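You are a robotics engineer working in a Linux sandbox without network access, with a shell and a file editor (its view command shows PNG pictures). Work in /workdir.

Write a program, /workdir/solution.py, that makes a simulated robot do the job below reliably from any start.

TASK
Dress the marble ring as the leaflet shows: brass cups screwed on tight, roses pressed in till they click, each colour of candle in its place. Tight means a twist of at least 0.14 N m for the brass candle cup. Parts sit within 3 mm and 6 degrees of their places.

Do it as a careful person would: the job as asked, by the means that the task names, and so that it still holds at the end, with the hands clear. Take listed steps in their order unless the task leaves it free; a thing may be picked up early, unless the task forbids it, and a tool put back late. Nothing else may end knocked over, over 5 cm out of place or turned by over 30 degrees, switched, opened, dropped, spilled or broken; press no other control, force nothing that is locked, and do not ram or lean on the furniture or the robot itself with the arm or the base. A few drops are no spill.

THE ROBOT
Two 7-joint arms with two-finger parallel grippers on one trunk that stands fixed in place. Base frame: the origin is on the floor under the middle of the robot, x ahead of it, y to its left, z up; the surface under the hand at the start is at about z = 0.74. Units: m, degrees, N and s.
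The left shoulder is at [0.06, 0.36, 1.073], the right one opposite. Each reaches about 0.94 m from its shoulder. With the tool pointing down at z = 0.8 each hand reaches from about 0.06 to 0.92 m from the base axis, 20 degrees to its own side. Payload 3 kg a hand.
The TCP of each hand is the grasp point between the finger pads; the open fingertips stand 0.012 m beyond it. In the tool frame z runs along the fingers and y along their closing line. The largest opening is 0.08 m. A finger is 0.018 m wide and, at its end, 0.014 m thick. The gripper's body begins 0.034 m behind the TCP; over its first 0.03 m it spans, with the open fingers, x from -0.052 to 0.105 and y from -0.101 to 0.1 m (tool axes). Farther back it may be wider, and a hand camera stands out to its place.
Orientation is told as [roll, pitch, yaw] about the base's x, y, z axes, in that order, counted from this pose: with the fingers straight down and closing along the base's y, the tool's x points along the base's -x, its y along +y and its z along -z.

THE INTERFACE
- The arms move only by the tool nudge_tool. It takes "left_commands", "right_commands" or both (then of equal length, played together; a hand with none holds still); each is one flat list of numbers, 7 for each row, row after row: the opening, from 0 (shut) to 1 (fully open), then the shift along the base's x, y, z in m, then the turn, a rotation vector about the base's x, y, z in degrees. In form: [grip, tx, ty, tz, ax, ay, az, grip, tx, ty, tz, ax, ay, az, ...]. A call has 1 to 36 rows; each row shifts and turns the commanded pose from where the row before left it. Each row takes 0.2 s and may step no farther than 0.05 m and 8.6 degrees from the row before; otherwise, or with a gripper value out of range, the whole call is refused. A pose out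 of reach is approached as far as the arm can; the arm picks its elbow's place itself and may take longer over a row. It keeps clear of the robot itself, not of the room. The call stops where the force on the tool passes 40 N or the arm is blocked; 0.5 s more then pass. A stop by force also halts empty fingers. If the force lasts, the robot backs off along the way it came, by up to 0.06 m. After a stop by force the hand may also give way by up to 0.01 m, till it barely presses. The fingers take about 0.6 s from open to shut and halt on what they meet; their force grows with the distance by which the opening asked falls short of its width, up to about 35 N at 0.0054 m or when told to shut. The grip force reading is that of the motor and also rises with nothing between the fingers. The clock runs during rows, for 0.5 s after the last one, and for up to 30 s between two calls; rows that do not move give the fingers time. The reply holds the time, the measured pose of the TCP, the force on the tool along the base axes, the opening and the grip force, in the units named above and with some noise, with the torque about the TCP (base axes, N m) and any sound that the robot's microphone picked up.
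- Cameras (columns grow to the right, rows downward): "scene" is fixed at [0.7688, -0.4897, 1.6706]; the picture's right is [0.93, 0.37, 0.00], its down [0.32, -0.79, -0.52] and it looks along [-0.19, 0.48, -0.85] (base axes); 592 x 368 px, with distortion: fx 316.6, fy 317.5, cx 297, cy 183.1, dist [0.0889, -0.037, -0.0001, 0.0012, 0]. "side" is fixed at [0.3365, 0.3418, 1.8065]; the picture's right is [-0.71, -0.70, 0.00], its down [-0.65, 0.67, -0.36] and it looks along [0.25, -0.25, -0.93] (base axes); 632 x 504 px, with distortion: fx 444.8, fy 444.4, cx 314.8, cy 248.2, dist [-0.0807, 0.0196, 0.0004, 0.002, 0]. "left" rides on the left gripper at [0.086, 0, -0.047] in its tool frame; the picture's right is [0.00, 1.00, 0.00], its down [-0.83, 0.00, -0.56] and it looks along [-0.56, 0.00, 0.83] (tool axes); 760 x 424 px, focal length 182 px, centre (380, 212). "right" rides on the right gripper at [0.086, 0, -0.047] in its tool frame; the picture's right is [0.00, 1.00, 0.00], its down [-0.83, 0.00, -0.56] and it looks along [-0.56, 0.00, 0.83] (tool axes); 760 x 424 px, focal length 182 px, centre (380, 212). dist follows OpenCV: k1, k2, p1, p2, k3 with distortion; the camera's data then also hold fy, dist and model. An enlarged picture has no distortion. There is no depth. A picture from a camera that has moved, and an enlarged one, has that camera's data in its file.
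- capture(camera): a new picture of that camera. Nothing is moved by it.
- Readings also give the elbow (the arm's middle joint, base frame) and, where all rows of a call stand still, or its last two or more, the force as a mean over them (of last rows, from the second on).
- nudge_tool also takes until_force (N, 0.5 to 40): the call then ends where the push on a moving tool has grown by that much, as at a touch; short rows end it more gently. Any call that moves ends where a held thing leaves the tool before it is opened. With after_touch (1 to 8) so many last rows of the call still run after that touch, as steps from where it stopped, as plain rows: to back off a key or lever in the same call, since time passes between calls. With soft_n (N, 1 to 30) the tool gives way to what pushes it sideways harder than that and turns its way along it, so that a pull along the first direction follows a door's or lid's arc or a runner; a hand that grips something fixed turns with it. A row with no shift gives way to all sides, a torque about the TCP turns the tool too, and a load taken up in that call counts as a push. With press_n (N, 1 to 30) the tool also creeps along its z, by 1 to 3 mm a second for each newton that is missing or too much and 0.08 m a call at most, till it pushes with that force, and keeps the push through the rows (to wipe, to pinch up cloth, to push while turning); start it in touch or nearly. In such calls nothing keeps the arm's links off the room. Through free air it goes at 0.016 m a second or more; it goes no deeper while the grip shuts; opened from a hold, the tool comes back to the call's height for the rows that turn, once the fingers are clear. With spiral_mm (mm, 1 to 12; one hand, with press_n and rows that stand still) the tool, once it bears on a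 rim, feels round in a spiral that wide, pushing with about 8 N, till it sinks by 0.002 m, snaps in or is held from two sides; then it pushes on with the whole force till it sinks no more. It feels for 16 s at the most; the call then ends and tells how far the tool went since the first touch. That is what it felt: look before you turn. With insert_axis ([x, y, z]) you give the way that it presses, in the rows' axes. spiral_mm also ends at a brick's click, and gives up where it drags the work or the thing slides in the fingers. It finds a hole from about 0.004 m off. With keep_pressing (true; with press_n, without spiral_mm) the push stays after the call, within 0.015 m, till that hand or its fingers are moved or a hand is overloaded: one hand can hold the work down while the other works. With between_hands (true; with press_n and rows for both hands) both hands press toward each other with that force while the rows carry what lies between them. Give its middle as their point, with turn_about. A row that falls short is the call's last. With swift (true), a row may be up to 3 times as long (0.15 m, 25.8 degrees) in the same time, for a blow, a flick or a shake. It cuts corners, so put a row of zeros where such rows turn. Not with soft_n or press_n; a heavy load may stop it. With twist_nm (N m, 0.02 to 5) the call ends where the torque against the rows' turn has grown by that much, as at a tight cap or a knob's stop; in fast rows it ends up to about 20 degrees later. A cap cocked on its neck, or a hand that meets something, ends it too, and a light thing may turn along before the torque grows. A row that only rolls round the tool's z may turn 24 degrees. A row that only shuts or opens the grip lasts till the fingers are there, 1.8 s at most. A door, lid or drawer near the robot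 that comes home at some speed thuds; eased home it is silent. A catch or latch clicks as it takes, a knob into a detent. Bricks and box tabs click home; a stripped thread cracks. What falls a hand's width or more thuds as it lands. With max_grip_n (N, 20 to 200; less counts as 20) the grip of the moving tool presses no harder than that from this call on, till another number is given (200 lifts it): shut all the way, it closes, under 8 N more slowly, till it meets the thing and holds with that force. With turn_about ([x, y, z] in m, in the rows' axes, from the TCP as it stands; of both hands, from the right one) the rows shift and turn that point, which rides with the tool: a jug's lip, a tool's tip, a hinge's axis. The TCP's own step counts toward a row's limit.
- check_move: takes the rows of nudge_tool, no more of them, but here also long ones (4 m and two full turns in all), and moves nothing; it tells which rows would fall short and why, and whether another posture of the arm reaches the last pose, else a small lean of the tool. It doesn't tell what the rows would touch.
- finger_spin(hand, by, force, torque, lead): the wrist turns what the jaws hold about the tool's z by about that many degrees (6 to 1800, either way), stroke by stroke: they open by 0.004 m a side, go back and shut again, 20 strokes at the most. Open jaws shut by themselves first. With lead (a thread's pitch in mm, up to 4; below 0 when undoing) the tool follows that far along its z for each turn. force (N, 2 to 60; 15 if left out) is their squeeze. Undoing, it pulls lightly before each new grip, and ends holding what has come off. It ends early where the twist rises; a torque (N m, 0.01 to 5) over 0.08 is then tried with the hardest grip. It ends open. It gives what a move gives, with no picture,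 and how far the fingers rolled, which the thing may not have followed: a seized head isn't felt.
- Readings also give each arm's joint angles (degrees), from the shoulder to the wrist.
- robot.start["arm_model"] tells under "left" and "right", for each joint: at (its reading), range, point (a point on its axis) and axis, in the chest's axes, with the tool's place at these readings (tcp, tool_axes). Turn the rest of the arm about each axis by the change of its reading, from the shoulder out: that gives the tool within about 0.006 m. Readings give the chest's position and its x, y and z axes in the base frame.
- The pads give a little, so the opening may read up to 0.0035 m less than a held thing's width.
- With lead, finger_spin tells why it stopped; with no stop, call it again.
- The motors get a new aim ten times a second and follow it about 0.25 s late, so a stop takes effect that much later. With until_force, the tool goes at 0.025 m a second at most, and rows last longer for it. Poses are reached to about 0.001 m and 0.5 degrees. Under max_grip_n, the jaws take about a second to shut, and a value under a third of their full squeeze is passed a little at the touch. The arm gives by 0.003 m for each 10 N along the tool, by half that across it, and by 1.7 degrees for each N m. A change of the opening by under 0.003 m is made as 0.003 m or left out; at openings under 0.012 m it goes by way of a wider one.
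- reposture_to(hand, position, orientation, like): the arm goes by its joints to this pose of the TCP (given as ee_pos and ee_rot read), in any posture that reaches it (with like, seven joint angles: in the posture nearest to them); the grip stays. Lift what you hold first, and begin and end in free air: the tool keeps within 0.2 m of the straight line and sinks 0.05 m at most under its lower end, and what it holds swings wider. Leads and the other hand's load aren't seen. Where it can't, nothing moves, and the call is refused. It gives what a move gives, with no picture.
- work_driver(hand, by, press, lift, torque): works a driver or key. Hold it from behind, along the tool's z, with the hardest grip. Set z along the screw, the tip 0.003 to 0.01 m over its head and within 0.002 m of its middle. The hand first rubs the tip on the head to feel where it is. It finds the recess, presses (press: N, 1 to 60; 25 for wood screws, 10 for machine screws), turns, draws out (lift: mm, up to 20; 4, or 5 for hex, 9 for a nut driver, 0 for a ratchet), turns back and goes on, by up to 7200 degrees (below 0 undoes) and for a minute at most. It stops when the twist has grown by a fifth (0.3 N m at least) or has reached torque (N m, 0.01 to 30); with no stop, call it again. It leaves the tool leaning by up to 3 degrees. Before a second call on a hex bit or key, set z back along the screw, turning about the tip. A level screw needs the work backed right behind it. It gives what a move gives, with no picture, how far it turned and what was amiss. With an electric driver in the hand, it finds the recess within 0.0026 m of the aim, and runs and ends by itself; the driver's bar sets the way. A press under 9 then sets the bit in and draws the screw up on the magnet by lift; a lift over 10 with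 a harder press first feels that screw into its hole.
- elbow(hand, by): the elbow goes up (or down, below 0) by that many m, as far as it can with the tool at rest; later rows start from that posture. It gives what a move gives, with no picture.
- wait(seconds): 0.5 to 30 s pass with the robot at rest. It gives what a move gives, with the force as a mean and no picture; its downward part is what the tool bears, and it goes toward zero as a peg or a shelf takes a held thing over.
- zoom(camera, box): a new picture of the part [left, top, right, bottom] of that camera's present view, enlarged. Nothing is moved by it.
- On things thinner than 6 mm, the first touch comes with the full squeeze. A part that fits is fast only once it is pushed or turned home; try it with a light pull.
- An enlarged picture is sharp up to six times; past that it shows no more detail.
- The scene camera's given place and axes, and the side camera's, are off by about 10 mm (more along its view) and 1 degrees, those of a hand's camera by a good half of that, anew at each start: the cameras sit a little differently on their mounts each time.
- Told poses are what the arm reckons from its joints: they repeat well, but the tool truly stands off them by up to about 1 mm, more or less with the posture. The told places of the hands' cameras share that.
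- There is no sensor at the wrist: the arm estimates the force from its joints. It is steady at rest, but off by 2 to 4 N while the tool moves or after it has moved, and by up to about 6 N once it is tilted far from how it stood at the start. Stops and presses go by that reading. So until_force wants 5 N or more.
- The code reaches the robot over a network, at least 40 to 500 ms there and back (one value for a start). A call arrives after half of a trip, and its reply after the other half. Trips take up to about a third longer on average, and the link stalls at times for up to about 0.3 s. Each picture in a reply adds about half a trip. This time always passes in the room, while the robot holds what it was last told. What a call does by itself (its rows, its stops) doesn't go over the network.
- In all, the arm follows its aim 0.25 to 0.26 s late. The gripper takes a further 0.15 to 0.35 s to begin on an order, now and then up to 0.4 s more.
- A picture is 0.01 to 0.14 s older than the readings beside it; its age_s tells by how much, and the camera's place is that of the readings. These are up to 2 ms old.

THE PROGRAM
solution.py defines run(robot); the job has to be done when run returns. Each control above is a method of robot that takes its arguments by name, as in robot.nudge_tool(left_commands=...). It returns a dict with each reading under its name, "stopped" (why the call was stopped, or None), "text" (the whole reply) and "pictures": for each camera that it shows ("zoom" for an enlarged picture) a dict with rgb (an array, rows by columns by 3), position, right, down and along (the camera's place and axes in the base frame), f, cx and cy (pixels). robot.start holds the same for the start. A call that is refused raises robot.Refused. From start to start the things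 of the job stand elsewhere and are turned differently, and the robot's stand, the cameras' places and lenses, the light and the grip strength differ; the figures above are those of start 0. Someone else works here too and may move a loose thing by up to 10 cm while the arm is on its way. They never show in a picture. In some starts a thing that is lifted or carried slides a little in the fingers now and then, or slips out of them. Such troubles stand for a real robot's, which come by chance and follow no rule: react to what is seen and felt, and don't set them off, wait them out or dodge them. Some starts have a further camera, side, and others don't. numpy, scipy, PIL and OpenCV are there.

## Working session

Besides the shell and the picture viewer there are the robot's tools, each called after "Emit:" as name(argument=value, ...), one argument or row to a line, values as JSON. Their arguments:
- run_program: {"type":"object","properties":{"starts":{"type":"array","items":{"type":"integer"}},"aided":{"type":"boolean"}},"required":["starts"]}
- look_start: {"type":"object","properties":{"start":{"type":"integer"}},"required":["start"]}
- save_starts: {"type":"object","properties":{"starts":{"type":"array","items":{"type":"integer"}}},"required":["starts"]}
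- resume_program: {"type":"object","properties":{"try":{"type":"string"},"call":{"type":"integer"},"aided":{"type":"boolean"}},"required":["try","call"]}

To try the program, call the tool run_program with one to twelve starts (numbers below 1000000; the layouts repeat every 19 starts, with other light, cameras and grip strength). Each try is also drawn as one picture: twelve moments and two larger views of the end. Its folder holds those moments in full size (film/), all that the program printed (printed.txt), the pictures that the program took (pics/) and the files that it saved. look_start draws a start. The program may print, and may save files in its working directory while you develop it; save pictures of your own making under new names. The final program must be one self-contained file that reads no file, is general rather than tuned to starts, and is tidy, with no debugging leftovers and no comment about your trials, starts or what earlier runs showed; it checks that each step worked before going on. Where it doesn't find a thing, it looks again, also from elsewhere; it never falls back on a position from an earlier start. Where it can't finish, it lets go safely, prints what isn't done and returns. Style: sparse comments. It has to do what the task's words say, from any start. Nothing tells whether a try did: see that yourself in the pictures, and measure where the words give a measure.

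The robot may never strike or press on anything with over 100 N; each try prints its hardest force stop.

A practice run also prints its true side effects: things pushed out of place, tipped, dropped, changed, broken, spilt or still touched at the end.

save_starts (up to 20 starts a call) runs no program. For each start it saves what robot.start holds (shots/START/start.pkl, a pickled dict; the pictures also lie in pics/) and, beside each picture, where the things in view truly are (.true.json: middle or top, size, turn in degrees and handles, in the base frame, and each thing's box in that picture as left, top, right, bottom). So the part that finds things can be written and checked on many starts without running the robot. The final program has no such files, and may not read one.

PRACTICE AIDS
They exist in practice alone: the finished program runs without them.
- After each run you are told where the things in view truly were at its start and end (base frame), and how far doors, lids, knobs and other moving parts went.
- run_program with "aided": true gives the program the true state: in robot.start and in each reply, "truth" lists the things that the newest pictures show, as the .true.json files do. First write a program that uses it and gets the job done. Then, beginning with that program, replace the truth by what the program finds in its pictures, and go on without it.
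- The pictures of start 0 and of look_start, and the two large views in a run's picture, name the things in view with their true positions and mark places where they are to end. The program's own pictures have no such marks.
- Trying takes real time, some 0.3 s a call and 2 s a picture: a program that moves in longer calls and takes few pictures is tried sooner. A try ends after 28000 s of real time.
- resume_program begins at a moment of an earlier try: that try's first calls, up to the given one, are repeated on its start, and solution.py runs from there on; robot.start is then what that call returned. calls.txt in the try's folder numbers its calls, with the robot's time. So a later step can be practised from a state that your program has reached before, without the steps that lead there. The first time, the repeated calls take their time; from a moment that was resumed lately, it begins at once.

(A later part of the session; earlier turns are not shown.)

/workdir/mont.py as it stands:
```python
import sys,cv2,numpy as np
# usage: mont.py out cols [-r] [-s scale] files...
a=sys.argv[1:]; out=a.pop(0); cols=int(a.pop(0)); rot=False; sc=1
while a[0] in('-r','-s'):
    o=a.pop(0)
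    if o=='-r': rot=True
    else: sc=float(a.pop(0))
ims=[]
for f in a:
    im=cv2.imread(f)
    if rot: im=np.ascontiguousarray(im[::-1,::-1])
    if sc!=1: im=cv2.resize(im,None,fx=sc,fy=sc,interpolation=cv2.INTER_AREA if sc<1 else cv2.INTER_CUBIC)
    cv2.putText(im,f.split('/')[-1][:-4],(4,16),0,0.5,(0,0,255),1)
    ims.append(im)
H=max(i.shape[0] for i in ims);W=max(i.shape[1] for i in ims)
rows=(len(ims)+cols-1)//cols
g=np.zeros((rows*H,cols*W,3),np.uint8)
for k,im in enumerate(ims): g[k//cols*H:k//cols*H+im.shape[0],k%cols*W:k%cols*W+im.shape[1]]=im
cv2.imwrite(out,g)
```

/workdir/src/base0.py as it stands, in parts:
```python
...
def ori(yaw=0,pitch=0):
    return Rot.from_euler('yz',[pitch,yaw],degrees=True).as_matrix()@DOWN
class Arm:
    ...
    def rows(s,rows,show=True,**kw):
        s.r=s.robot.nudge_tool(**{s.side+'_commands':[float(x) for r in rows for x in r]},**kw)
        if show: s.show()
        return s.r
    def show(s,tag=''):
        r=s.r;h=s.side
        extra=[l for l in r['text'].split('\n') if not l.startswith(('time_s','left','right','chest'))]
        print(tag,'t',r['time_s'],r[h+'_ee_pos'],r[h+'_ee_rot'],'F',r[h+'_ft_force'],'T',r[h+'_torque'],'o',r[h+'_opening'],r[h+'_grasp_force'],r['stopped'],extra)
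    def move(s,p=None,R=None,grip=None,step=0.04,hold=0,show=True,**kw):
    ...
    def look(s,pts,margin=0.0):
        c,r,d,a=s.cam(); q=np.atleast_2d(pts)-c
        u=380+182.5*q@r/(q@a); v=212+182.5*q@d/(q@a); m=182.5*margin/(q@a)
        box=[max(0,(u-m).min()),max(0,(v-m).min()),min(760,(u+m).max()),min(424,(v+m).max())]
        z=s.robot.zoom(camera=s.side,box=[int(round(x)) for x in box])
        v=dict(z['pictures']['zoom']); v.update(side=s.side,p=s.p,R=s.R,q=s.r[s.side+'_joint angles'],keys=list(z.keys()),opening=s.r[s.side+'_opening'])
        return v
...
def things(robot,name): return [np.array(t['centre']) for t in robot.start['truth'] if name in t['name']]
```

View /workdir/v/a.jpg

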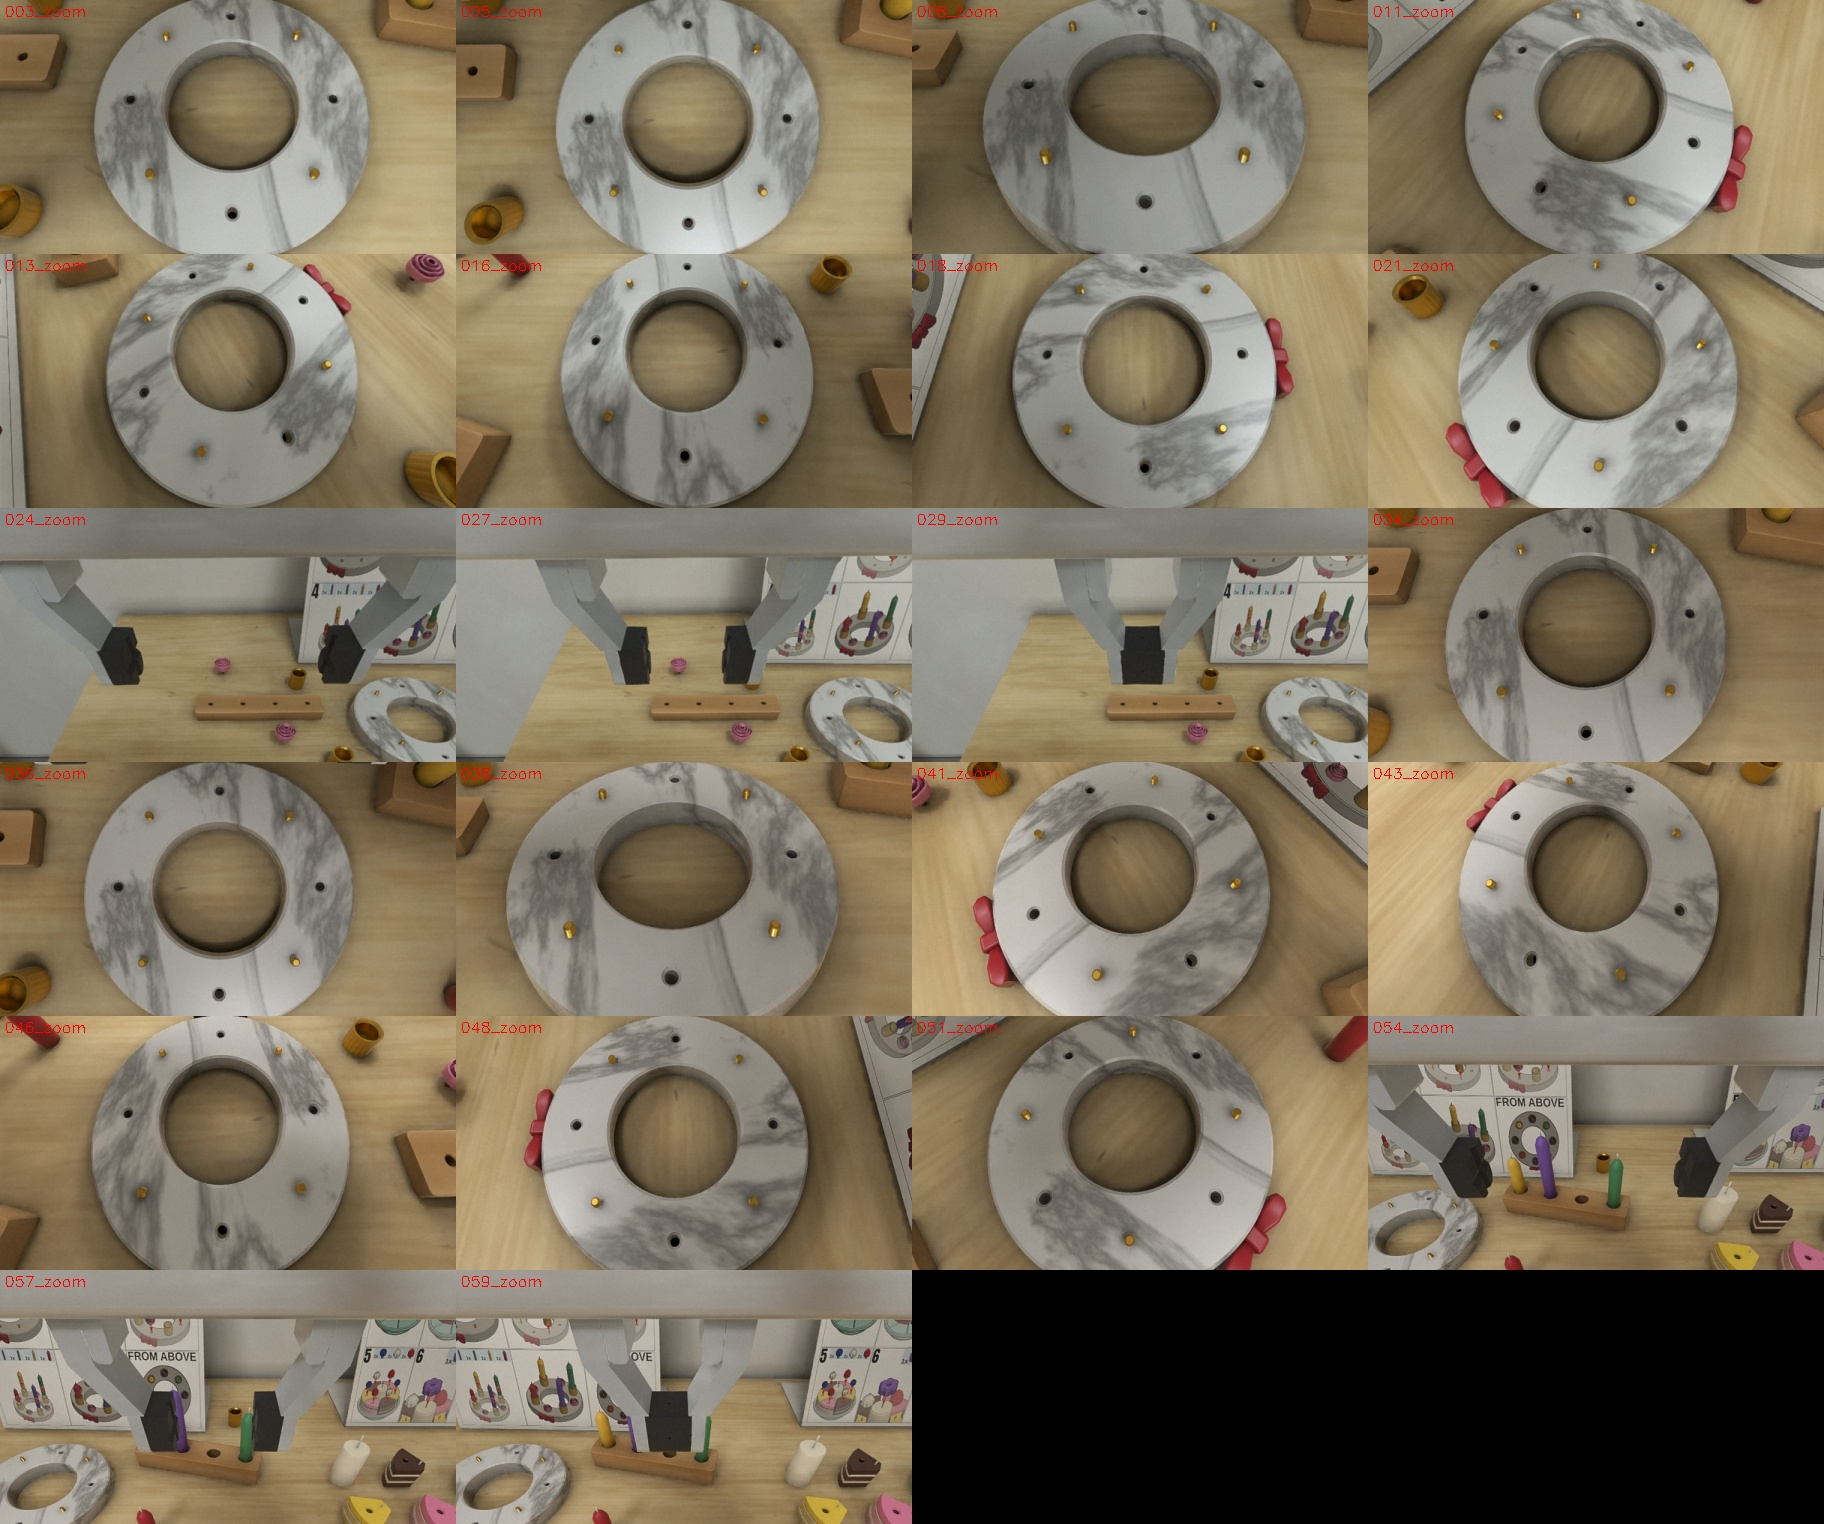

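```bash
cd /workdir; cat > cal1.py <<'E'
import pickle,sys,numpy as np,cv2
from scipy.spatial.transform import Rotation as Rot
from scipy.optimize import least_squares
from scipy import ndimage as ndi
def axes(v): return np.array([v['right'],v['down'],v['along']]).T
def cam(v,x):
    A=axes(v); return v['position']+A@x[:3], A@Rot.from_rotvec(x[3:6]).as_matrix()
def proj(v,x,P,fs=1):
    c,A=cam(v,x); q=(P-c)@A
    return np.stack([v['cx']-.5+fs*v['f']*q[...,0]/q[...,2],v['cy']-.5+fs*v['f']*q[...,1]/q[...,2]],-1)
def rect(v,x,c,half,res):
    g=np.arange(-half,half+res/2,res); X,Y=np.meshgrid(g,g)
    P=np.stack([X+c[0],Y+c[1],0*X+c[2]],-1); u=proj(v,x,P).astype(np.float32)
    return cv2.remap(v['rgb'],u[...,0],u[...,1],cv2.INTER_CUBIC,borderMode=cv2.BORDER_REPLICATE),g
def hole(v,x,c,half):
    im,g=rect(v,x,c,half+0.005,0.0002); a=np.log(im.astype(np.float32).mean(2)+5)
    k=np.arange(-22,23)*0.2; r=np.hypot(*np.meshgrid(k,k))
    K=np.exp(-((r-3.25)/0.35)**2); K/=K.sum(); K2=np.exp(-((r-2.15)/0.35)**2); K-=K2/K2.sum()
    s=cv2.filter2D(a,-1,K); m=25; s[:m]=s[-m:]=s[:,:m]=s[:,-m:]=0
    b=im.astype(np.float32); sat=(b[...,0]-b[...,2])/(b.sum(2)+1)
    s[cv2.GaussianBlur(sat,(0,0),8)>0.09]=0
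    i,j=np.unravel_index(s.argmax(),s.shape)
    di=0.5*(s[i-1,j]-s[i+1,j])/(s[i-1,j]-2*s[i,j]+s[i+1,j]); dj=0.5*(s[i,j-1]-s[i,j+1])/(s[i,j-1]-2*s[i,j]+s[i,j+1])
    P=np.array([c[0]+g[j]+dj*0.0002,c[1]+g[i]+di*0.0002,c[2]])
    return proj(v,x,P),s[i,j],im[i-25:i+25,j-25:j+25]
def holes(y): 
    a=y[3]+np.radians([0,90,180,270]); return y[:3]+y[4]*np.c_[np.cos(a),np.sin(a),0*a]
for run in sys.argv[1:]:
    ring,log=pickle.load(open(run+'/cal.pkl','rb'))
    pat=[]
    for side in('left','right'):
        vs=[v for v in log if v['side']==side][:8]
        T=np.array([v['R'].T@(v['position']-v['p']) for v in vs]); print(side,'mount',T.mean(0).round(5),T.std(0).round(5))
        x=np.zeros(6); y=np.r_[ring,0,0.0776]
        for it,half in enumerate((0.02,0.004)):
            obs=[]
            for v in vs:
                for k,h in enumerate(holes(y)):
                    u,s,p=hole(v,x,h,half)
                    if it: pat.append(p)
                    if s>0.15: obs.append((v,k,u,s))
            def res(z,fs=1):
                H=holes(z[6:]); return np.concatenate([(proj(v,z[:6],H[k],fs)-u)*np.linalg.norm(H[k]-v['position'])/v['f']*1000 for v,k,u,s in obs])
            r=least_squares(res,np.r_[x,y],loss='soft_l1',f_scale=0.3,x_scale=0.001); x,y=r.x[:6],r.x[6:]
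        print(len(obs),'rms mm',np.sqrt((r.fun**2).mean()).round(3),'t',(x[:3]*1000).round(2),'r',np.degrees(x[3:]).round(2),'ring',((y[:3]-ring)*1000).round(2),np.degrees(y[3]).round(2),y[4].round(5))
        J=r.jac; print('  sd',(np.sqrt(np.diag(np.linalg.inv(J.T@J)))*0.1*1000).round(2))
        print('  per view',[np.round(r.fun.reshape(-1,2)[[o[0] is v for o in obs]].mean(0),2).tolist() for v in vs])
        r=least_squares(lambda z:res(z[:-1],z[-1]),np.r_[x,y,1],x_scale=0.001); print('  fs',r.x[-1],np.sqrt((r.fun**2).mean()).round(3),r.x[-2])
    cv2.imwrite('v/a.png',cv2.resize(np.vstack([np.hstack(pat[i*16:i*16+16]) for i in range(4)])[...,::-1],None,fx=1.5,fy=1.5))
E
python3 cal1.py runs/005_start1 runs/005_start4
```

```text
left mount [ 0.08565  0.      -0.04651] [3.4e-04 2.0e-04 9.0e-05]
32 rms mm 1.203 t [-1.35 -4.43  6.87] r [-0.35 -0.15  0.26] ring [-0.28  0.34 -1.63] -0.04 0.07831
  sd [0.17 0.16 0.36 0.63 0.86 1.24 0.04 0.03 0.16 1.42 0.15]
  per view [[0.33, 0.78], [-0.33, -0.11], [-0.05, -0.21], [1.01, 0.3], [-1.37, -0.37], [0.35, -0.89], [0.1, 0.66], [0.11, -0.08]]
  fs 1.0357555384667572 1.075 0.07821686523109586
right mount [ 8.592e-02 -3.000e-05 -4.781e-02] [0.00021 0.00021 0.00019]
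32 rms mm 1.451 t [-2.7  -4.14  5.53] r [-0.07  0.16 -0.07] ring [-0.43 -0.1  -0.89] 0.09 0.0789
  sd [0.29 0.22 0.41 0.81 1.53 1.98 0.04 0.04 0.2  2.34 0.17]
  per view [[-0.81, 1.27], [0.27, -0.38], [0.33, -0.32], [-0.75, 0.48], [1.88, -0.41], [-1.59, -0.68], [0.77, -0.38], [0.12, -0.03]]
  fs 1.020474296772624 1.409 0.0792036713826242
left mount [ 0.0858  -0.      -0.04673] [0.0002  0.00025 0.00024]
32 rms mm 1.062 t [  1.3   -1.36 -12.36] r [-0.27  0.33 -0.19] ring [-0.18 -0.32 -1.83] 0.46 0.07832
  sd [0.2  0.18 0.45 0.67 1.   1.61 0.04 0.04 0.18 1.83 0.17]
  per view [[0.6, 1.16], [-0.08, -0.05], [-0.11, -0.19], [0.77, 0.12], [-1.13, 0.1], [0.59, -0.76], [-0.07, 0.36], [0.28, -0.02]]
  fs 1.0237163224030936 0.997 0.07879299142405367
right mount [ 8.584e-02 -1.000e-05 -4.774e-02] [0.00024 0.00024 0.0002 ]
31 rms mm 1.335 t [-3.72  0.44 -8.68] r [-1.   -0.64  0.29] ring [ 0.47  0.02 -0.73] 0.0 0.07887
  sd [0.29 0.19 0.47 0.69 1.35 1.69 0.05 0.05 0.18 1.93 0.17]
  per view [[0.52, 0.91], [-0.03, -0.81], [-0.1, -0.36], [-1.08, 1.35], [1.32, -0.41], [-0.95, 0.05], [0.85, -0.13], [0.12, -0.1]]
  fs 0.9978800643029914 1.311 0.07886007048774876
```

View /workdir/v/a.png

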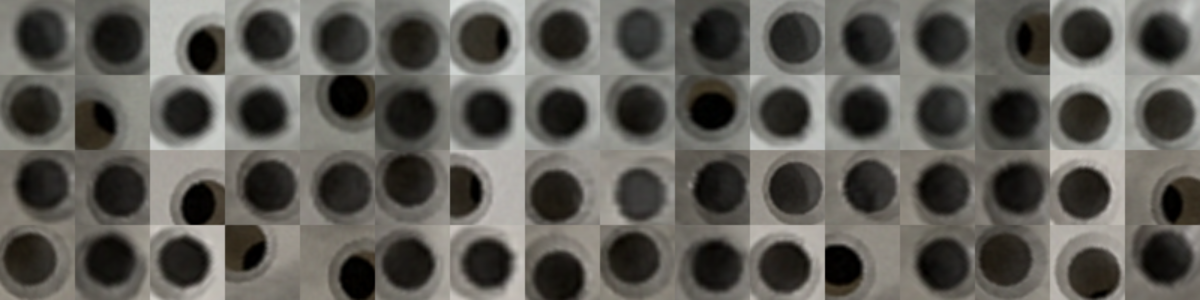

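```bash
cd /workdir; python3 - <<'E'
s=open('cal1.py').read()
a=s.index('def hole('); b=s.index('def holes')
s=s[:a]+'''def hole(v,x,c,half):
    im,g=rect(v,x,c,half+0.005,0.0002); b=im.astype(np.float32); a=cv2.GaussianBlur(b[...,2],(0,0),1.5)
    a/=np.median(a)
    gy,gx=np.gradient(a); n=np.hypot(gx,gy)+0.02; gx/=n; gy/=n
    k=np.arange(-22,23)*0.2; X,Y=np.meshgrid(k,k); r=np.hypot(X,Y)+1e-9
    K=np.exp(-((r-3.0)/0.3)**2); K/=K.sum()
    s=cv2.filter2D(gx,-1,K*X/r)+cv2.filter2D(gy,-1,K*Y/r); m=25; s[:m]=s[-m:]=s[:,:m]=s[:,-m:]=0
    sat=(b[...,0]-b[...,2])/(b.sum(2)+1)
    s[cv2.GaussianBlur(sat,(0,0),8)>0.16]=0
    i,j=np.unravel_index(s.argmax(),s.shape)
    th=np.arange(36)*np.pi/18; D=np.c_[np.cos(th),np.sin(th)]; rr=np.arange(9,21,0.25)
    c2=np.array([j,i],float)
    for it in range(2):
        pts=c2+D[:,None]*rr[None,:,None]
        pr=ndi.map_coordinates(a,[pts[...,1],pts[...,0]],order=3); d=np.gradient(pr,axis=1)
        e=rr[d.argmax(1)]
        f=least_squares(lambda z:D@z[:2]+z[2]-e,[0,0,15],loss='cauchy',f_scale=0.5); c2+=f.x[:2]
    RR.append(f.x[2]*0.2)
    P=np.array([c[0]+g[0]+c2[0]*0.0002,c[1]+g[0]+c2[1]*0.0002,c[2]])
    return proj(v,x,P),s[i,j],cv2.getRectSubPix(im,(51,51),tuple(c2))
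RR=[]
'''+s[b:]+"print(np.percentile(RR,[5,25,50,75,95]))\n"
s=s.replace("    cv2.imwrite","        print('  scores',np.percentile([o[3] for o in obs],[0,25,50,100]).round(2))\n    cv2.imwrite")
open('cal1.py','w').write(s)
E
python3 cal1.py runs/005_start1 runs/005_start4
```

```text
left mount [ 0.08565  0.      -0.04651] [3.4e-04 2.0e-04 9.0e-05]
32 rms mm 0.163 t [-1.87 -4.68  7.35] r [-0.41 -0.01  0.24] ring [-0.19  0.39 -0.75] 0.02 0.07788
  sd [0.12 0.13 0.26 0.48 0.66 1.01 0.03 0.03 0.11 1.14 0.11]
  per view [[-0.02, -0.0], [-0.03, -0.1], [-0.03, -0.09], [0.01, 0.14], [0.19, -0.13], [-0.3, 0.22], [0.06, 0.14], [0.06, -0.04]]
  fs 1.004638064821581 0.153 0.07769341366618882
  scores [0.7  0.76 0.78 0.83]
right mount [ 8.592e-02 -3.000e-05 -4.781e-02] [0.00021 0.00021 0.00019]
32 rms mm 0.346 t [-1.68 -3.17  7.58] r [ 0.22 -0.07 -0.22] ring [-0.47 -0.23  0.71] 0.19 0.07809
  sd [0.12 0.12 0.26 0.49 0.65 1.03 0.03 0.03 0.12 1.15 0.11]
  per view [[-0.04, 0.38], [0.01, -0.07], [0.11, -0.07], [0.07, 0.11], [0.08, -0.11], [-0.17, -0.3], [-0.22, -0.24], [-0.09, 0.09]]
  fs 1.0039999157487172 0.325 0.07795606958925962
  scores [0.4  0.58 0.6  0.72]
left mount [ 0.0858  -0.      -0.04673] [0.0002  0.00025 0.00024]
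32 rms mm 0.344 t [  1.15  -1.71 -12.86] r [-0.41  0.24  0.33] ring [ 0.05 -0.46 -0.92] -0.1 0.07833
  sd [0.14 0.14 0.31 0.5  0.69 1.07 0.03 0.03 0.12 1.2  0.12]
  per view [[0.12, 0.75], [-0.02, -0.06], [-0.11, -0.08], [0.0, -0.11], [0.13, 0.19], [-0.12, -0.12], [-0.08, 0.0], [0.08, -0.01]]
  fs 0.9996260394735732 0.331 0.07860515322275816
  scores [0.6  0.75 0.77 0.83]
right mount [ 8.584e-02 -1.000e-05 -4.774e-02] [0.00024 0.00024 0.0002 ]
32 rms mm 0.261 t [-4.7   2.04 -8.49] r [-0.74 -0.47  0.29] ring [ 0.18 -0.02  1.44] -0.09 0.07822
  sd [0.14 0.14 0.3  0.48 0.69 1.05 0.03 0.03 0.12 1.19 0.11]
  per view [[0.07, 0.25], [0.03, -0.05], [-0.12, -0.07], [-0.04, 0.11], [0.15, 0.04], [-0.07, -0.36], [0.04, 0.09], [-0.06, 0.05]]
  fs 1.004497773369368 0.246 0.07827932781458244
  scores [0.41 0.72 0.75 0.81]
[3.03688456 3.25486588 3.34420936 3.46310437 3.64099218]
```

```bash
cd /workdir; cat > src/exp2.py <<'E'
def run(robot):
    L,Rr=Arm(robot,'left'),Arm(robot,'right')
    Rr.move([0.4,-0.45,1.05],ori(),show=False)
    ring=things(robot,'rack')[0]+[-0.04,-0.26,0.012]
    cup=np.array([0.654,0.186,0.76])
    stud=ring+0.078*np.array([-1,1,0])/2**.5
    log=[]
    L.move(cup+[0,0,0.12],ori(),grip=0.65,show=False)
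    L.move(cup+[0,0,0.03],hold=2); log.append(L.look(cup,0.03))
    L.move(cup,hold=2,step=0.015); log.append(L.look(L.p,0.03))
    L.move(grip=0); log.append(L.look(L.p,0.03))
    L.move(cup+[0,0,0.08],hold=2); log.append(L.look(L.p,0.03))
    L.move(stud+[0,0,0.06])
    L.move(stud+[0,0,0.035],hold=2,step=0.01); log.append(L.look(L.p-[0,0,0.015],0.035))
    L.move(stud+[0,0,0.02],step=0.002,until_force=6); log.append(L.look(L.p-[0,0,0.015],0.035))
    L.rows([[0,0,0,0,0,0,0]]*5,press_n=8,spiral_mm=4);print(L.r['text']); log.append(L.look(L.p-[0,0,0.015],0.035))
    for i in range(3):
        L.r=robot.finger_spin(hand='left',by=360,force=20,torque=0.2,lead=1.0); L.show('spin'); print(L.r['left_joint angles'])
        log.append(L.look(L.p-[0,0,0.015],0.035))
    print(L.r['text'],L.r.keys())
    print([t for t in L.r['truth'] if 'cup' in t['name'] or 'ring' in t['name']])
    pickle.dump(log,open('log.pkl','wb'))
E
cat src/base0.py src/exp2.py > solution.py
```

```text
(no output)
```

Emit:
run_program(
  starts=[0],
  aided=true,
)

```text
start 0: the program ran to its end; ended at 114 s after 23 calls; force stops 0; side effects: none; picture: runs/006_start0/film.png
truly, at the start (base frame, m): red dinner candle middle [0.488, -0.057, 0.776], turned -133.0 degrees; yellow dinner candle middle [0.666, -0.12, 0.796], turned -72.0 degrees; green dinner candle middle [0.717, -0.28, 0.806], turned -72.0 degrees; purple dinner candle middle [0.683, -0.173, 0.816], turned -72.0 degrees; brass candle cup middle [0.654, 0.186, 0.755], turned 174.0 degrees; brass candle cup middle [0.657, 0.341, 0.755], turned -123.0 degrees; brass candle cup middle [0.649, -0.386, 0.755], turned -143.0 degrees; brass candle cup middle [0.818, -0.275, 0.755], turned 80.0 degrees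; pink wax rose middle [0.721, 0.507, 0.757], turned 48.0 degrees; pink wax rose middle [0.659, 0.434, 0.757], turned 80.0 degrees; pink wax rose middle [0.502, 0.197, 0.757], turned 166.0 degrees; pink wax rose middle [0.615, 0.26, 0.757], turned -11.0 degrees; candle block middle [0.692, -0.2, 0.757], turned -72.0 degrees; rose rack middle [0.73, 0.3, 0.75], turned -90.0 degrees; yellow wax cake wedge middle [0.625, -0.465, 0.763], turned 110.0 degrees; marble ring middle [0.684, 0.04, 0.756], turned -90.0 degrees
truly, at the end (base frame, m): red dinner candle middle [0.488, -0.057, 0.776], turned -133.0 degrees; yellow dinner candle middle [0.666, -0.12, 0.796], turned -72.0 degrees; green dinner candle middle [0.717, -0.28, 0.806], turned -72.0 degrees; purple dinner candle middle [0.683, -0.173, 0.816], turned -72.0 degrees; brass candle cup middle [0.634, 0.095, 0.779], turned 176.0 degrees; brass candle cup middle [0.657, 0.341, 0.755], turned -123.0 degrees; brass candle cup middle [0.649, -0.386, 0.755], turned -143.0 degrees; brass candle cup middle [0.818, -0.275, 0.755], turned 80.0 degrees; pink wax rose middle [0.721, 0.507, 0.757], turned 48.0 degrees; pink wax rose middle [0.659, 0.434, 0.757], turned 80.0 degrees; pink wax rose middle [0.502, 0.197, 0.757], turned 166.0 degrees; pink wax rose middle [0.615, 0.26, 0.757], turned -11.0 degrees; marble ring middle [0.683, 0.04, 0.756], turned -90.0 degrees; rose rack middle [0.73, 0.3, 0.75], turned -90.0 degrees; candle block middle [0.692, -0.2, 0.757], turned -72.0 degrees; leaflet middle [0.957, 0.171, 0.873], turned -96.0 degrees
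0951, 0.787] [-0.2, 0.0, 179.5] F [0.1, -1.6, -0.7] T [0.19, 0.07, -0.07] o 0.0457 0.1 None ['fingers rolled: 360.0', 'strokes: 3']
[-8.1, 46.3, 34.6, 105.3, -39.0, 41.0, -131.6]
spin t 113.8 [0.6332, 0.0948, 0.7871] [0.0, 0.5, -116.0] F [-0.9, 0.8, -0.4] T [-0.05, 0.06, 0.02] o 0.0457 0.2 the twist at the wrist rose to the torque asked for ['fingers rolled: 319.0', 'strokes: 4', 'stopped: the twist at the wrist rose to the torque asked for']
[3.0, 41.8, 22.5, 106.5, -26.1, 36.8, -74.4]
time_s: 113.8
left_ee_pos: [0.6332, 0.0948, 0.7871]
left_ee_rot: [0.0, 0.5, -116.0]
left_ft_force: [-0.9, 0.8, -0.4]
left_mean force: [-1.04, 0.72, -0.41]
left_torque: [-0.05, 0.06, 0.02]
left_opening: 0.0457
left_grasp_force: 0.2
left_joint angles: [3.0, 41.8, 22.5, 106.5, -26.1, 36.8, -74.4]
left_elbow: [0.325, 0.3139, 1.2581]
right_ee_pos: [0.4008, -0.45, 1.0501]
right_ee_rot: [0.0, 0.0, 0.0]
right_ft_force: [1.6, 0.5, 0.0]
right_mean force: [1.69, 0.31, 0.11]
right_torque: [-0.2, 0.07, 0.03]
right_opening: 0.0799
right_grasp_force: 0.0
right_joint angles: [-2.8, -34.6, -11.5, 154.3, -7.6, 60.0, -8.5]
right_elbow: [-0.0539, -0.3711, 1.3791]
chest position: [0.0, -0.0001, 1.0729]
chest axes: [[1.0, 0.0, 0.0], [0.0, 1.0, 0.0], [0.0, 0.0, 1.0]]
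fingers rolled: 319.0
strokes: 4
stopped: the twist at the wrist rose to the torque asked for dict_keys(['stopped', 'text', 'time_s', 'left_ee_pos', 'left_ee_rot', 'left_ft_force', 'left_mean force', 'left_torque', 'left_opening', 'left_grasp_force', 'left_joint angles', 'left_elbow', 'right_ee_pos', 'right_ee_rot', 'right_ft_force', 'right_mean force', 'right_torque', 'right_opening', 'right_grasp_force', 'right_joint angles', 'right_elbow', 'chest position', 'chest axes', 'fingers rolled', 'strokes', 'truth', 'pictures'])
[{'name': 'brass candle cup', 'centre': [0.634, 0.095, 0.779], 'size': [0.03, 0.03, 0.03], 'yaw': 176.0, 'tilt': 0, 'foot_top_z': [0.764, 0.794]}, {'name': 'brass candle cup', 'centre': [0.657, 0.341, 0.755], 'size': [0.03, 0.03, 0.03], 'yaw': -123.0, 'tilt': 0, 'foot_top_z': [0.74, 0.77]}, {'name': 'brass candle cup', 'centre': [0.649, -0.386, 0.755], 'size': [0.03, 0.03, 0.03], 'yaw': -143.0, 'tilt': 0, 'foot_top_z': [0.74, 0.77]}, {'name': 'brass candle cup', 'centre': [0.818, -0.275, 0.755], 'size': [0.03, 0.03, 0.03], 'yaw': 80.0, 'tilt': 0, 'foot_top_z': [0.74, 0.77]}, {'name': 'marble ring', 'centre': [0.683, 0.04, 0.756], 'size': [0.207, 0.22, 0.032], 'yaw': -90.0, 'tilt': 0, 'foot_top_z': [0.74, 0.772]}]
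```

```bash
cd /workdir; grep -E "^ t |^spin|^\[-?[0-9]|spiral|sound|felt|sank" runs/006_start0/printed.txt | cut -c1-330; python3 mont.py v/a.jpg 3 -r -s 0.7 runs/006_start0/pics/*zoom.png
```

```text
 t 6.5 [0.6542, 0.1862, 0.7906] [0.0, 0.1, 0.0] F [-0.7, -0.3, 0.0] T [0.03, -0.01, -0.14] o 0.0518 0.1 None []
 t 8.5 [0.6543, 0.186, 0.7606] [0.0, 0.1, 0.0] F [-0.4, -0.3, 0.1] T [0.06, 0.03, -0.02] o 0.0518 0.0 None []
 t 10.6 [0.6543, 0.186, 0.7607] [0.0, 0.1, 0.0] F [-0.5, -0.5, 0.1] T [0.05, 0.01, -0.02] o 0.0295 35.5 None []
 t 12.3 [0.6542, 0.186, 0.8399] [0.0, 0.1, 0.0] F [-0.4, -0.6, -1.7] T [0.07, 0.05, -0.03] o 0.0295 35.0 None []
 t 13.9 [0.635, 0.0951, 0.822] [0.1, 0.0, 0.0] F [-0.6, 1.0, -1.5] T [-0.07, 0.0, -0.06] o 0.0295 35.2 None []
 t 15.6 [0.6354, 0.0951, 0.7969] [0.0, 0.1, 0.0] F [-0.3, 0.0, -0.7] T [0.09, -0.06, 0.12] o 0.0295 35.0 None []
 t 17.7 [0.6355, 0.0951, 0.791] [0.0, 0.1, 0.0] F [-0.8, -0.4, -0.8] T [-0.08, 0.01, 0.36] o 0.0295 34.9 stopped in row 5 (left hand): the force on the tool changed by as much as was asked; the commanded pose now lies on the row's line, as far along as the tool got ["stopped in row 5 (left hand): the force on the tool changed by
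 t 23.4 [0.6344, 0.0956, 0.7876] [0.0, 0.0, -0.1] F [-1.6, 0.1, 0.7] T [-0.06, -0.01, 0.09] o 0.0295 35.4 stopped in row 5 (left hand): it sank and bears again, or is held from two sides; the commanded pose is now the measured one ['the left tool went since the first touch: [-0.0012, 0.0004, -0.0032]', 'stopped in row 5 (left ha
stopped in row 5 (left hand): it sank and bears again, or is held from two sides; the commanded pose is now the measured one
spin t 43.9 [0.6343, 0.0954, 0.7873] [0.1, -0.2, 179.5] F [-0.5, -0.5, -0.2] T [0.15, -0.03, 0.0] o 0.0457 0.0 None ['fingers rolled: 360.0', 'strokes: 3']
[-9.6, 47.1, 36.3, 105.0, -40.4, 41.8, -131.0]
spin t 74.8 [0.6339, 0.0951, 0.787] [-0.2, 0.0, 179.5] F [0.1, -1.6, -0.7] T [0.19, 0.07, -0.07] o 0.0457 0.1 None ['fingers rolled: 360.0', 'strokes: 3']
[-8.1, 46.3, 34.6, 105.3, -39.0, 41.0, -131.6]
spin t 113.8 [0.6332, 0.0948, 0.7871] [0.0, 0.5, -116.0] F [-0.9, 0.8, -0.4] T [-0.05, 0.06, 0.02] o 0.0457 0.2 the twist at the wrist rose to the torque asked for ['fingers rolled: 319.0', 'strokes: 4', 'stopped: the twist at the wrist rose to the torque asked for']
[3.0, 41.8, 22.5, 106.5, -26.1, 36.8, -74.4]
```

View /workdir/v/a.jpg

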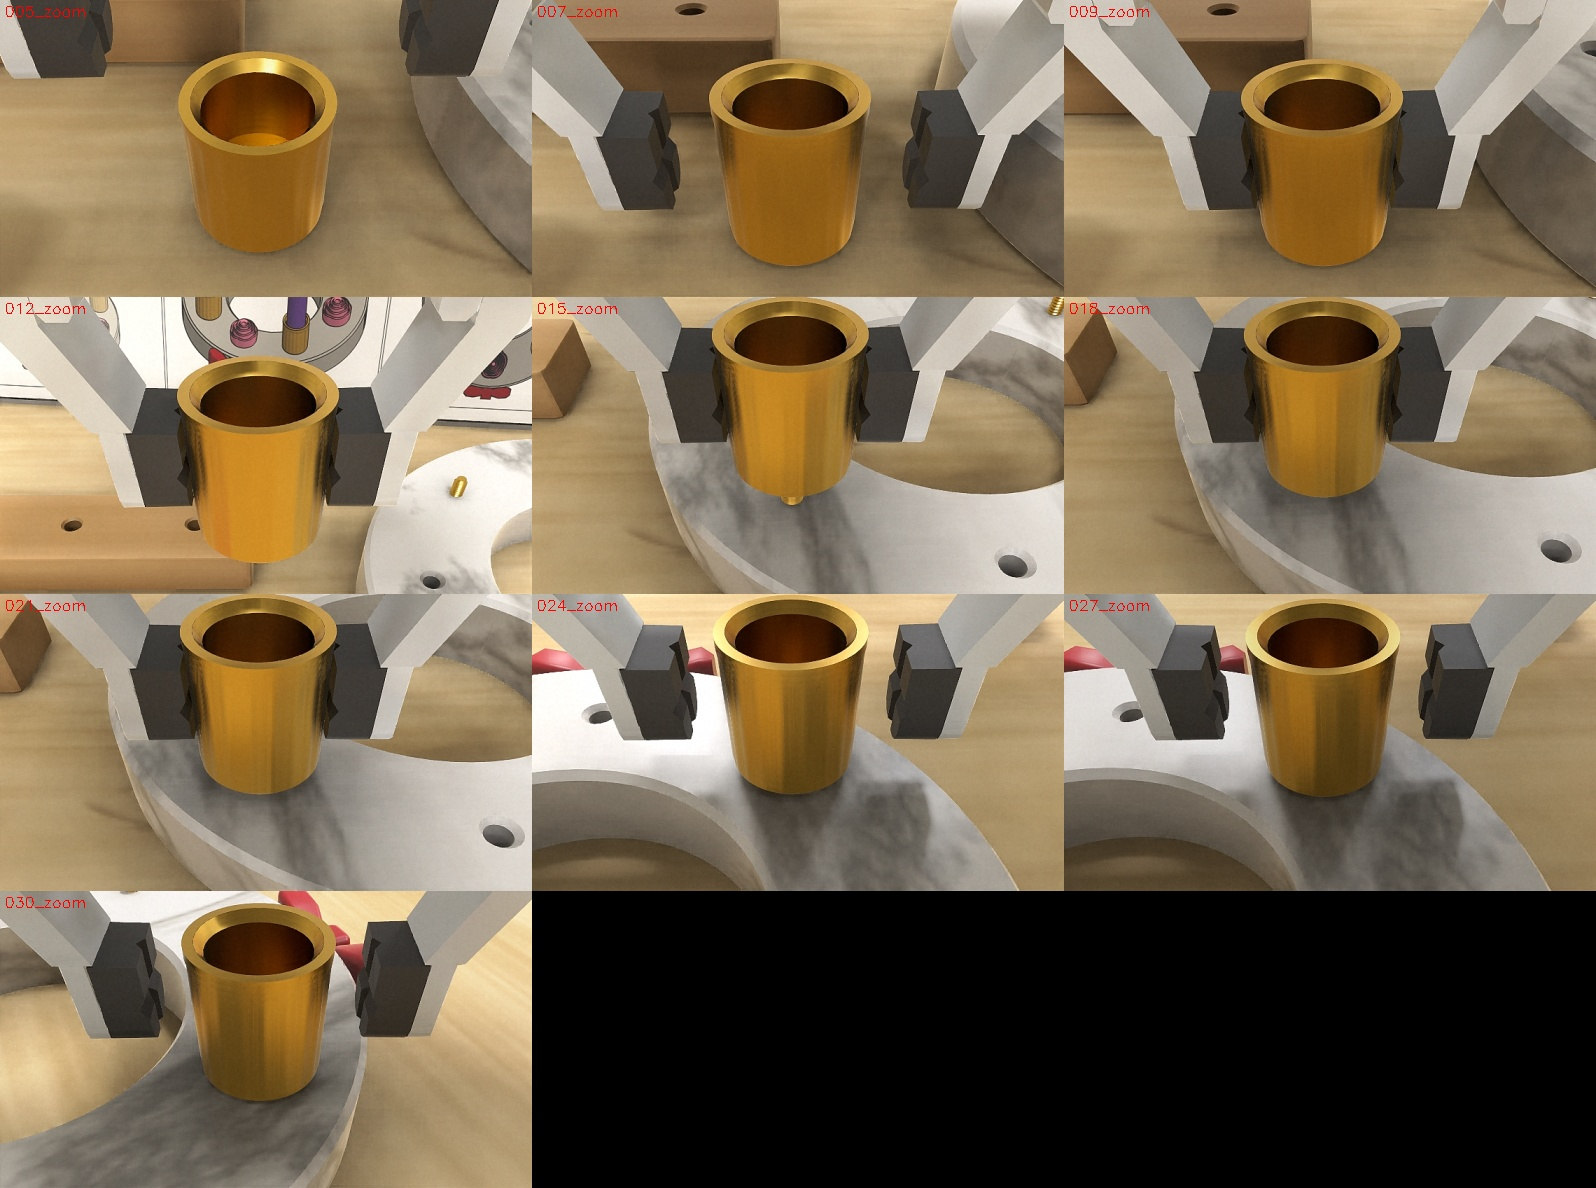

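```bash
cd /workdir; sed -n 14,19p runs/006_start0/calls.txt; cat > src/exp3.py <<'E'
def run(robot):
    L=Arm(robot,'left'); L.grip=0
    out=open('o.txt','w')
    def st(tag):
        c=[t for t in L.r['truth'] if 'cup' in t['name'] and abs(t['centre'][1]-0.095)<0.02]
        g=[t for t in L.r['truth'] if 'ring' in t['name']]
        r=L.r
        print(tag,r['time_s'],r['left_ee_pos'],r['left_ee_rot'][2],'F',r['left_ft_force'],'Tz',r['left_torque'][2],r['left_opening'],(r['stopped'] or '')[:60],[(t['yaw'],t['foot_top_z'][0],t['tilt']) for t in c],[(t['centre'][:2],t['yaw']) for t in g],[l for l in r['text'].split('\n') if 'sound' in l or 'hear' in l],file=out,flush=True)
    for k in range(12):
        L.rows([[0,0,0,-0.001/30,0,0,-12]]*10,show=False,twist_nm=0.2); st('turn')
        if L.r['stopped']: break
        L.rows([[0.55,0,0,0,0,0,0]],show=False); st('  open')
        L.rows([[0.55,0,0,0,0,0,20]]*6,show=False); st('  back')
        L.rows([[0,0,0,0,0,0,0]],show=False); st('  shut')
    L.r=robot.wait(seconds=1); st('wait')
    L.rows([[0.55,0,0,0,0,0,0]],show=False); st('  open')
    L.rows([[0.55,0,0,0,0,0,10]]*3,show=False); st('  back')
    L.rows([[0.55,0,0,0,0,0,-2]]*3,show=False); st('  fwd')
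    L.rows([[0,0,0,0,0,0,0]],show=False); st('  shut')
    for k in range(30):
        L.rows([[0,0,0,0,0,0,-(1 if k<10 else 3)]]+[[0]*7]*2,show=False); st('step')
E
cat src/base0.py src/exp3.py > solution.py
```

```text
14 17.7 s nudge_tool
15 17.9 s zoom
16 23.4 s nudge_tool
17 23.6 s zoom
18 43.9 s finger_spin
19 44.1 s zoom
```

Emit:
resume_program(
  try="runs/006_start0",
  call=16,
  aided=true,
)

```text
start 0: the program ran to its end; ended at 103 s after 52 calls; force stops 0; side effects: cr cup0 is still touched; picture: runs/007_start0/film.png
truly, at the start (base frame, m): red dinner candle middle [0.488, -0.057, 0.776], turned -133.0 degrees; yellow dinner candle middle [0.666, -0.12, 0.796], turned -72.0 degrees; green dinner candle middle [0.717, -0.28, 0.806], turned -72.0 degrees; purple dinner candle middle [0.683, -0.173, 0.816], turned -72.0 degrees; brass candle cup middle [0.654, 0.186, 0.755], turned 174.0 degrees; brass candle cup middle [0.657, 0.341, 0.755], turned -123.0 degrees; brass candle cup middle [0.649, -0.386, 0.755], turned -143.0 degrees; brass candle cup middle [0.818, -0.275, 0.755], turned 80.0 degrees; pink wax rose middle [0.721, 0.507, 0.757], turned 48.0 degrees; pink wax rose middle [0.659, 0.434, 0.757], turned 80.0 degrees; pink wax rose middle [0.502, 0.197, 0.757], turned 166.0 degrees; pink wax rose middle [0.615, 0.26, 0.757], turned -11.0 degrees; candle block middle [0.692, -0.2, 0.757], turned -72.0 degrees; rose rack middle [0.73, 0.3, 0.75], turned -90.0 degrees; yellow wax cake wedge middle [0.625, -0.465, 0.763], turned 110.0 degrees; marble ring middle [0.684, 0.04, 0.756], turned -90.0 degrees
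truly, at the end (base frame, m): red dinner candle middle [0.488, -0.057, 0.776], turned -133.0 degrees; yellow dinner candle middle [0.666, -0.12, 0.796], turned -72.0 degrees; green dinner candle middle [0.717, -0.28, 0.806], turned -72.0 degrees; purple dinner candle middle [0.683, -0.173, 0.816], turned -72.0 degrees; brass candle cup middle [0.634, 0.095, 0.78], turned -71.0 degrees; brass candle cup middle [0.657, 0.341, 0.755], turned -123.0 degrees; brass candle cup middle [0.649, -0.386, 0.755], turned -143.0 degrees; brass candle cup middle [0.818, -0.275, 0.755], turned 80.0 degrees; pink wax rose middle [0.721, 0.507, 0.757], turned 48.0 degrees; pink wax rose middle [0.659, 0.434, 0.757], turned 80.0 degrees; pink wax rose middle [0.502, 0.197, 0.757], turned 166.0 degrees; pink wax rose middle [0.615, 0.26, 0.757], turned -11.0 degrees; marble ring middle [0.683, 0.04, 0.756], turned -90.0 degrees; rose rack middle [0.73, 0.3, 0.75], turned -90.0 degrees; candle block middle [0.692, -0.2, 0.757], turned -72.0 degrees; leaflet middle [0.957, 0.171, 0.873], turned -96.0 degrees
```

```bash
cd /workdir; cut -c1-220 runs/007_start0/o.txt | awk 'NR<24 || NR%4==0'
```

```text
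turn 26.1 [0.634, 0.0953, 0.7875] -120.4 F [-3.2, -0.5, 2.4] Tz 0.08 0.0295  [(53.0, 0.767, 0)] [([0.683, 0.04], -90.0)] []
  open 27.3 [0.6349, 0.0957, 0.7874] -120.0 F [-0.9, -0.3, 0.9] Tz -0.02 0.0436  [(53.0, 0.767, 0)] [([0.683, 0.04], -90.0)] []
  back 29.2 [0.6347, 0.096, 0.7872] 0.3 F [-0.7, -0.8, -0.4] Tz 0.11 0.0436  [(53.0, 0.767, 0)] [([0.683, 0.04], -90.0)] []
  shut 31.2 [0.6346, 0.0957, 0.7874] -0.1 F [0.0, -0.6, -1.2] Tz 0.13 0.0295  [(53.0, 0.767, 0)] [([0.683, 0.04], -90.0)] []
turn 33.9 [0.6339, 0.095, 0.7872] -120.4 F [-3.6, -0.4, 0.5] Tz -0.02 0.0295  [(-67.0, 0.766, 0)] [([0.683, 0.04], -90.0)] []
  open 35.2 [0.6347, 0.095, 0.7876] -120.1 F [-0.2, -0.6, -0.3] Tz -0.03 0.0436  [(-67.0, 0.766, 0)] [([0.683, 0.04], -90.0)] []
  back 37.1 [0.6345, 0.0957, 0.7868] 0.2 F [-0.5, 0.5, 0.9] Tz 0.13 0.0436  [(-67.0, 0.766, 0)] [([0.683, 0.04], -90.0)] []
  shut 38.9 [0.6343, 0.0953, 0.7871] -0.2 F [-0.6, 1.4, 0.8] Tz 0.0 0.0295  [(-68.0, 0.766, 0)] [([0.683, 0.04], -90.0)] []
turn 42.0 [0.634, 0.0949, 0.7869] -120.4 F [-4.0, -1.1, 0.2] Tz -0.08 0.0295  [(172.0, 0.766, 0)] [([0.683, 0.04], -90.0)] []
  open 43.1 [0.6348, 0.0952, 0.7868] -120.0 F [-0.5, -0.8, -1.1] Tz -0.01 0.0436  [(172.0, 0.766, 0)] [([0.683, 0.04], -90.0)] []
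  back 45.0 [0.6343, 0.0956, 0.7878] 0.1 F [-0.7, 0.0, 0.1] Tz -0.01 0.0436  [(172.0, 0.766, 0)] [([0.683, 0.04], -90.0)] []
  shut 46.2 [0.6343, 0.0955, 0.7878] -0.3 F [-0.2, 0.0, 1.1] Tz 0.02 0.0295  [(172.0, 0.766, 0)] [([0.683, 0.04], -90.0)] []
turn 48.9 [0.634, 0.0949, 0.7877] -120.5 F [-2.5, 0.5, 1.3] Tz -0.12 0.0295  [(52.0, 0.766, 0)] [([0.683, 0.04], -90.0)] []
  open 50.2 [0.6351, 0.0959, 0.7877] -120.2 F [0.3, 0.9, -0.6] Tz -0.2 0.0436  [(52.0, 0.766, 0)] [([0.683, 0.04], -90.0)] []
  back 52.1 [0.6349, 0.0958, 0.7873] 0.2 F [-0.9, 0.6, 0.2] Tz -0.03 0.0436  [(52.0, 0.766, 0)] [([0.683, 0.04], -90.0)] []
  shut 53.9 [0.6343, 0.0954, 0.7875] -0.2 F [0.1, 0.1, -0.8] Tz -0.04 0.0295  [(52.0, 0.766, 0)] [([0.683, 0.04], -90.0)] []
turn 56.3 [0.6341, 0.095, 0.7874] -53.5 F [-0.9, 0.5, 0.2] Tz 0.02 0.0295 stopped in row 5 (left hand): the torque grew by the amount  [(-1.0, 0.766, 0)] [([0.683, 0.04], -90.0)] []
wait 58.0 [0.6341, 0.095, 0.7874] -53.5 F [-0.7, -0.3, 0.3] Tz 0.02 0.0295  [(-1.0, 0.766, 0)] [([0.683, 0.04], -90.0)] []
  open 59.1 [0.6341, 0.095, 0.7874] -53.5 F [-0.7, -0.3, 0.2] Tz 0.02 0.0436  [(-1.0, 0.766, 0)] [([0.683, 0.04], -90.0)] []
  back 60.5 [0.6343, 0.0953, 0.7874] -23.2 F [-0.8, 0.1, 0.2] Tz 0.04 0.0436  [(-1.0, 0.766, 0)] [([0.683, 0.04], -90.0)] []
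  fwd 61.8 [0.6342, 0.0953, 0.7874] -29.3 F [0.1, 0.1, -0.2] Tz -0.01 0.0436  [(-1.0, 0.766, 0)] [([0.683, 0.04], -90.0)] []
  shut 63.5 [0.6342, 0.0952, 0.7874] -29.2 F [-0.1, -0.3, -0.2] Tz -0.01 0.0299  [(-1.0, 0.766, 0)] [([0.683, 0.04], -90.0)] []
step 64.8 [0.6342, 0.0952, 0.7873] -30.2 F [-0.1, 0.0, 0.3] Tz 0.07 0.0299  [(-2.0, 0.766, 0)] [([0.683, 0.04], -90.0)] []
step 66.1 [0.6341, 0.0952, 0.7873] -31.2 F [-0.3, 0.0, 0.5] Tz -0.01 0.0299  [(-3.0, 0.766, 0)] [([0.683, 0.04], -90.0)] []
step 71.3 [0.6341, 0.0951, 0.7873] -35.1 F [-0.9, 0.1, -0.7] Tz -0.06 0.0299  [(-7.0, 0.766, 0)] [([0.683, 0.04], -90.0)] []
step 76.6 [0.6341, 0.0951, 0.7873] -39.0 F [-0.7, -0.5, 0.0] Tz -0.08 0.0299  [(-11.0, 0.766, 0)] [([0.683, 0.04], -90.0)] []
step 81.8 [0.6341, 0.095, 0.7873] -51.2 F [-1.1, -1.0, -0.8] Tz 0.22 0.0299  [(-23.0, 0.766, 0)] [([0.683, 0.04], -90.0)] []
step 87.0 [0.634, 0.095, 0.7873] -63.2 F [-1.3, 0.8, 0.2] Tz 0.04 0.0299  [(-35.0, 0.766, 0)] [([0.683, 0.04], -90.0)] []
step 92.1 [0.634, 0.095, 0.7873] -75.3 F [-0.4, -0.3, -0.9] Tz -0.21 0.0299  [(-47.0, 0.765, 0)] [([0.683, 0.04], -90.0)] []
step 97.2 [0.6339, 0.0949, 0.7872] -87.1 F [0.9, 0.9, -1.1] Tz -0.13 0.0299  [(-59.0, 0.765, 0)] [([0.683, 0.04], -90.0)] []
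step 102.4 [0.6339, 0.0949, 0.7872] -99.1 F [-0.4, 1.1, -1.4] Tz -0.06 0.0299  [(-71.0, 0.765, 0)] [([0.683, 0.04], -90.0)] []
```

```bash
cd /workdir; python3 - <<'E'
s=open('src/exp3.py').read()
a=s.index('    for k in range(12)')
s=s[:a]+'''    L.rows([[0.55,0,0,0,0,0,0]],show=False)
    L.rows([[0.55,0,0,0,0,0,20]]*5,show=False); st('  back')
    L.rows([[0,0,0,0,0,0,0]],show=False)
    for k in range(12):
        L.rows([[0,0,0,-0.001/30,0,0,-12]]*10,show=False,twist_nm=0.45); st('turn')
        if L.r['stopped']: break
        L.rows([[0.55,0,0,0,0,0,0]],show=False)
        L.rows([[0.55,0,0,0,0,0,20]]*6,show=False)
        L.rows([[0,0,0,0,0,0,0]],show=False)
    L.r=robot.wait(seconds=1); st('wait')
    L.rows([[0.55,0,0,0,0,0,0]],show=False); st('  open')
    L.rows([[0.55,0,0,0,0,0,10]]*3,show=False); st('  back')
    L.rows([[0,0,0,0,0,0,0]],show=False); st('  shut')
    for k in range(24):
        L.rows([[0,0,0,0,0,0,-(0.5 if k<10 else 2)]]+[[0]*7]*2,show=False); st('step')
    print(L.r['text'][-300:])
'''
open('src/exp3.py','w').write(s)
E
cat src/base0.py src/exp3.py > solution.py; tail -1 runs/007_start0/calls.txt
```

```text
68 102.4 s nudge_tool
```

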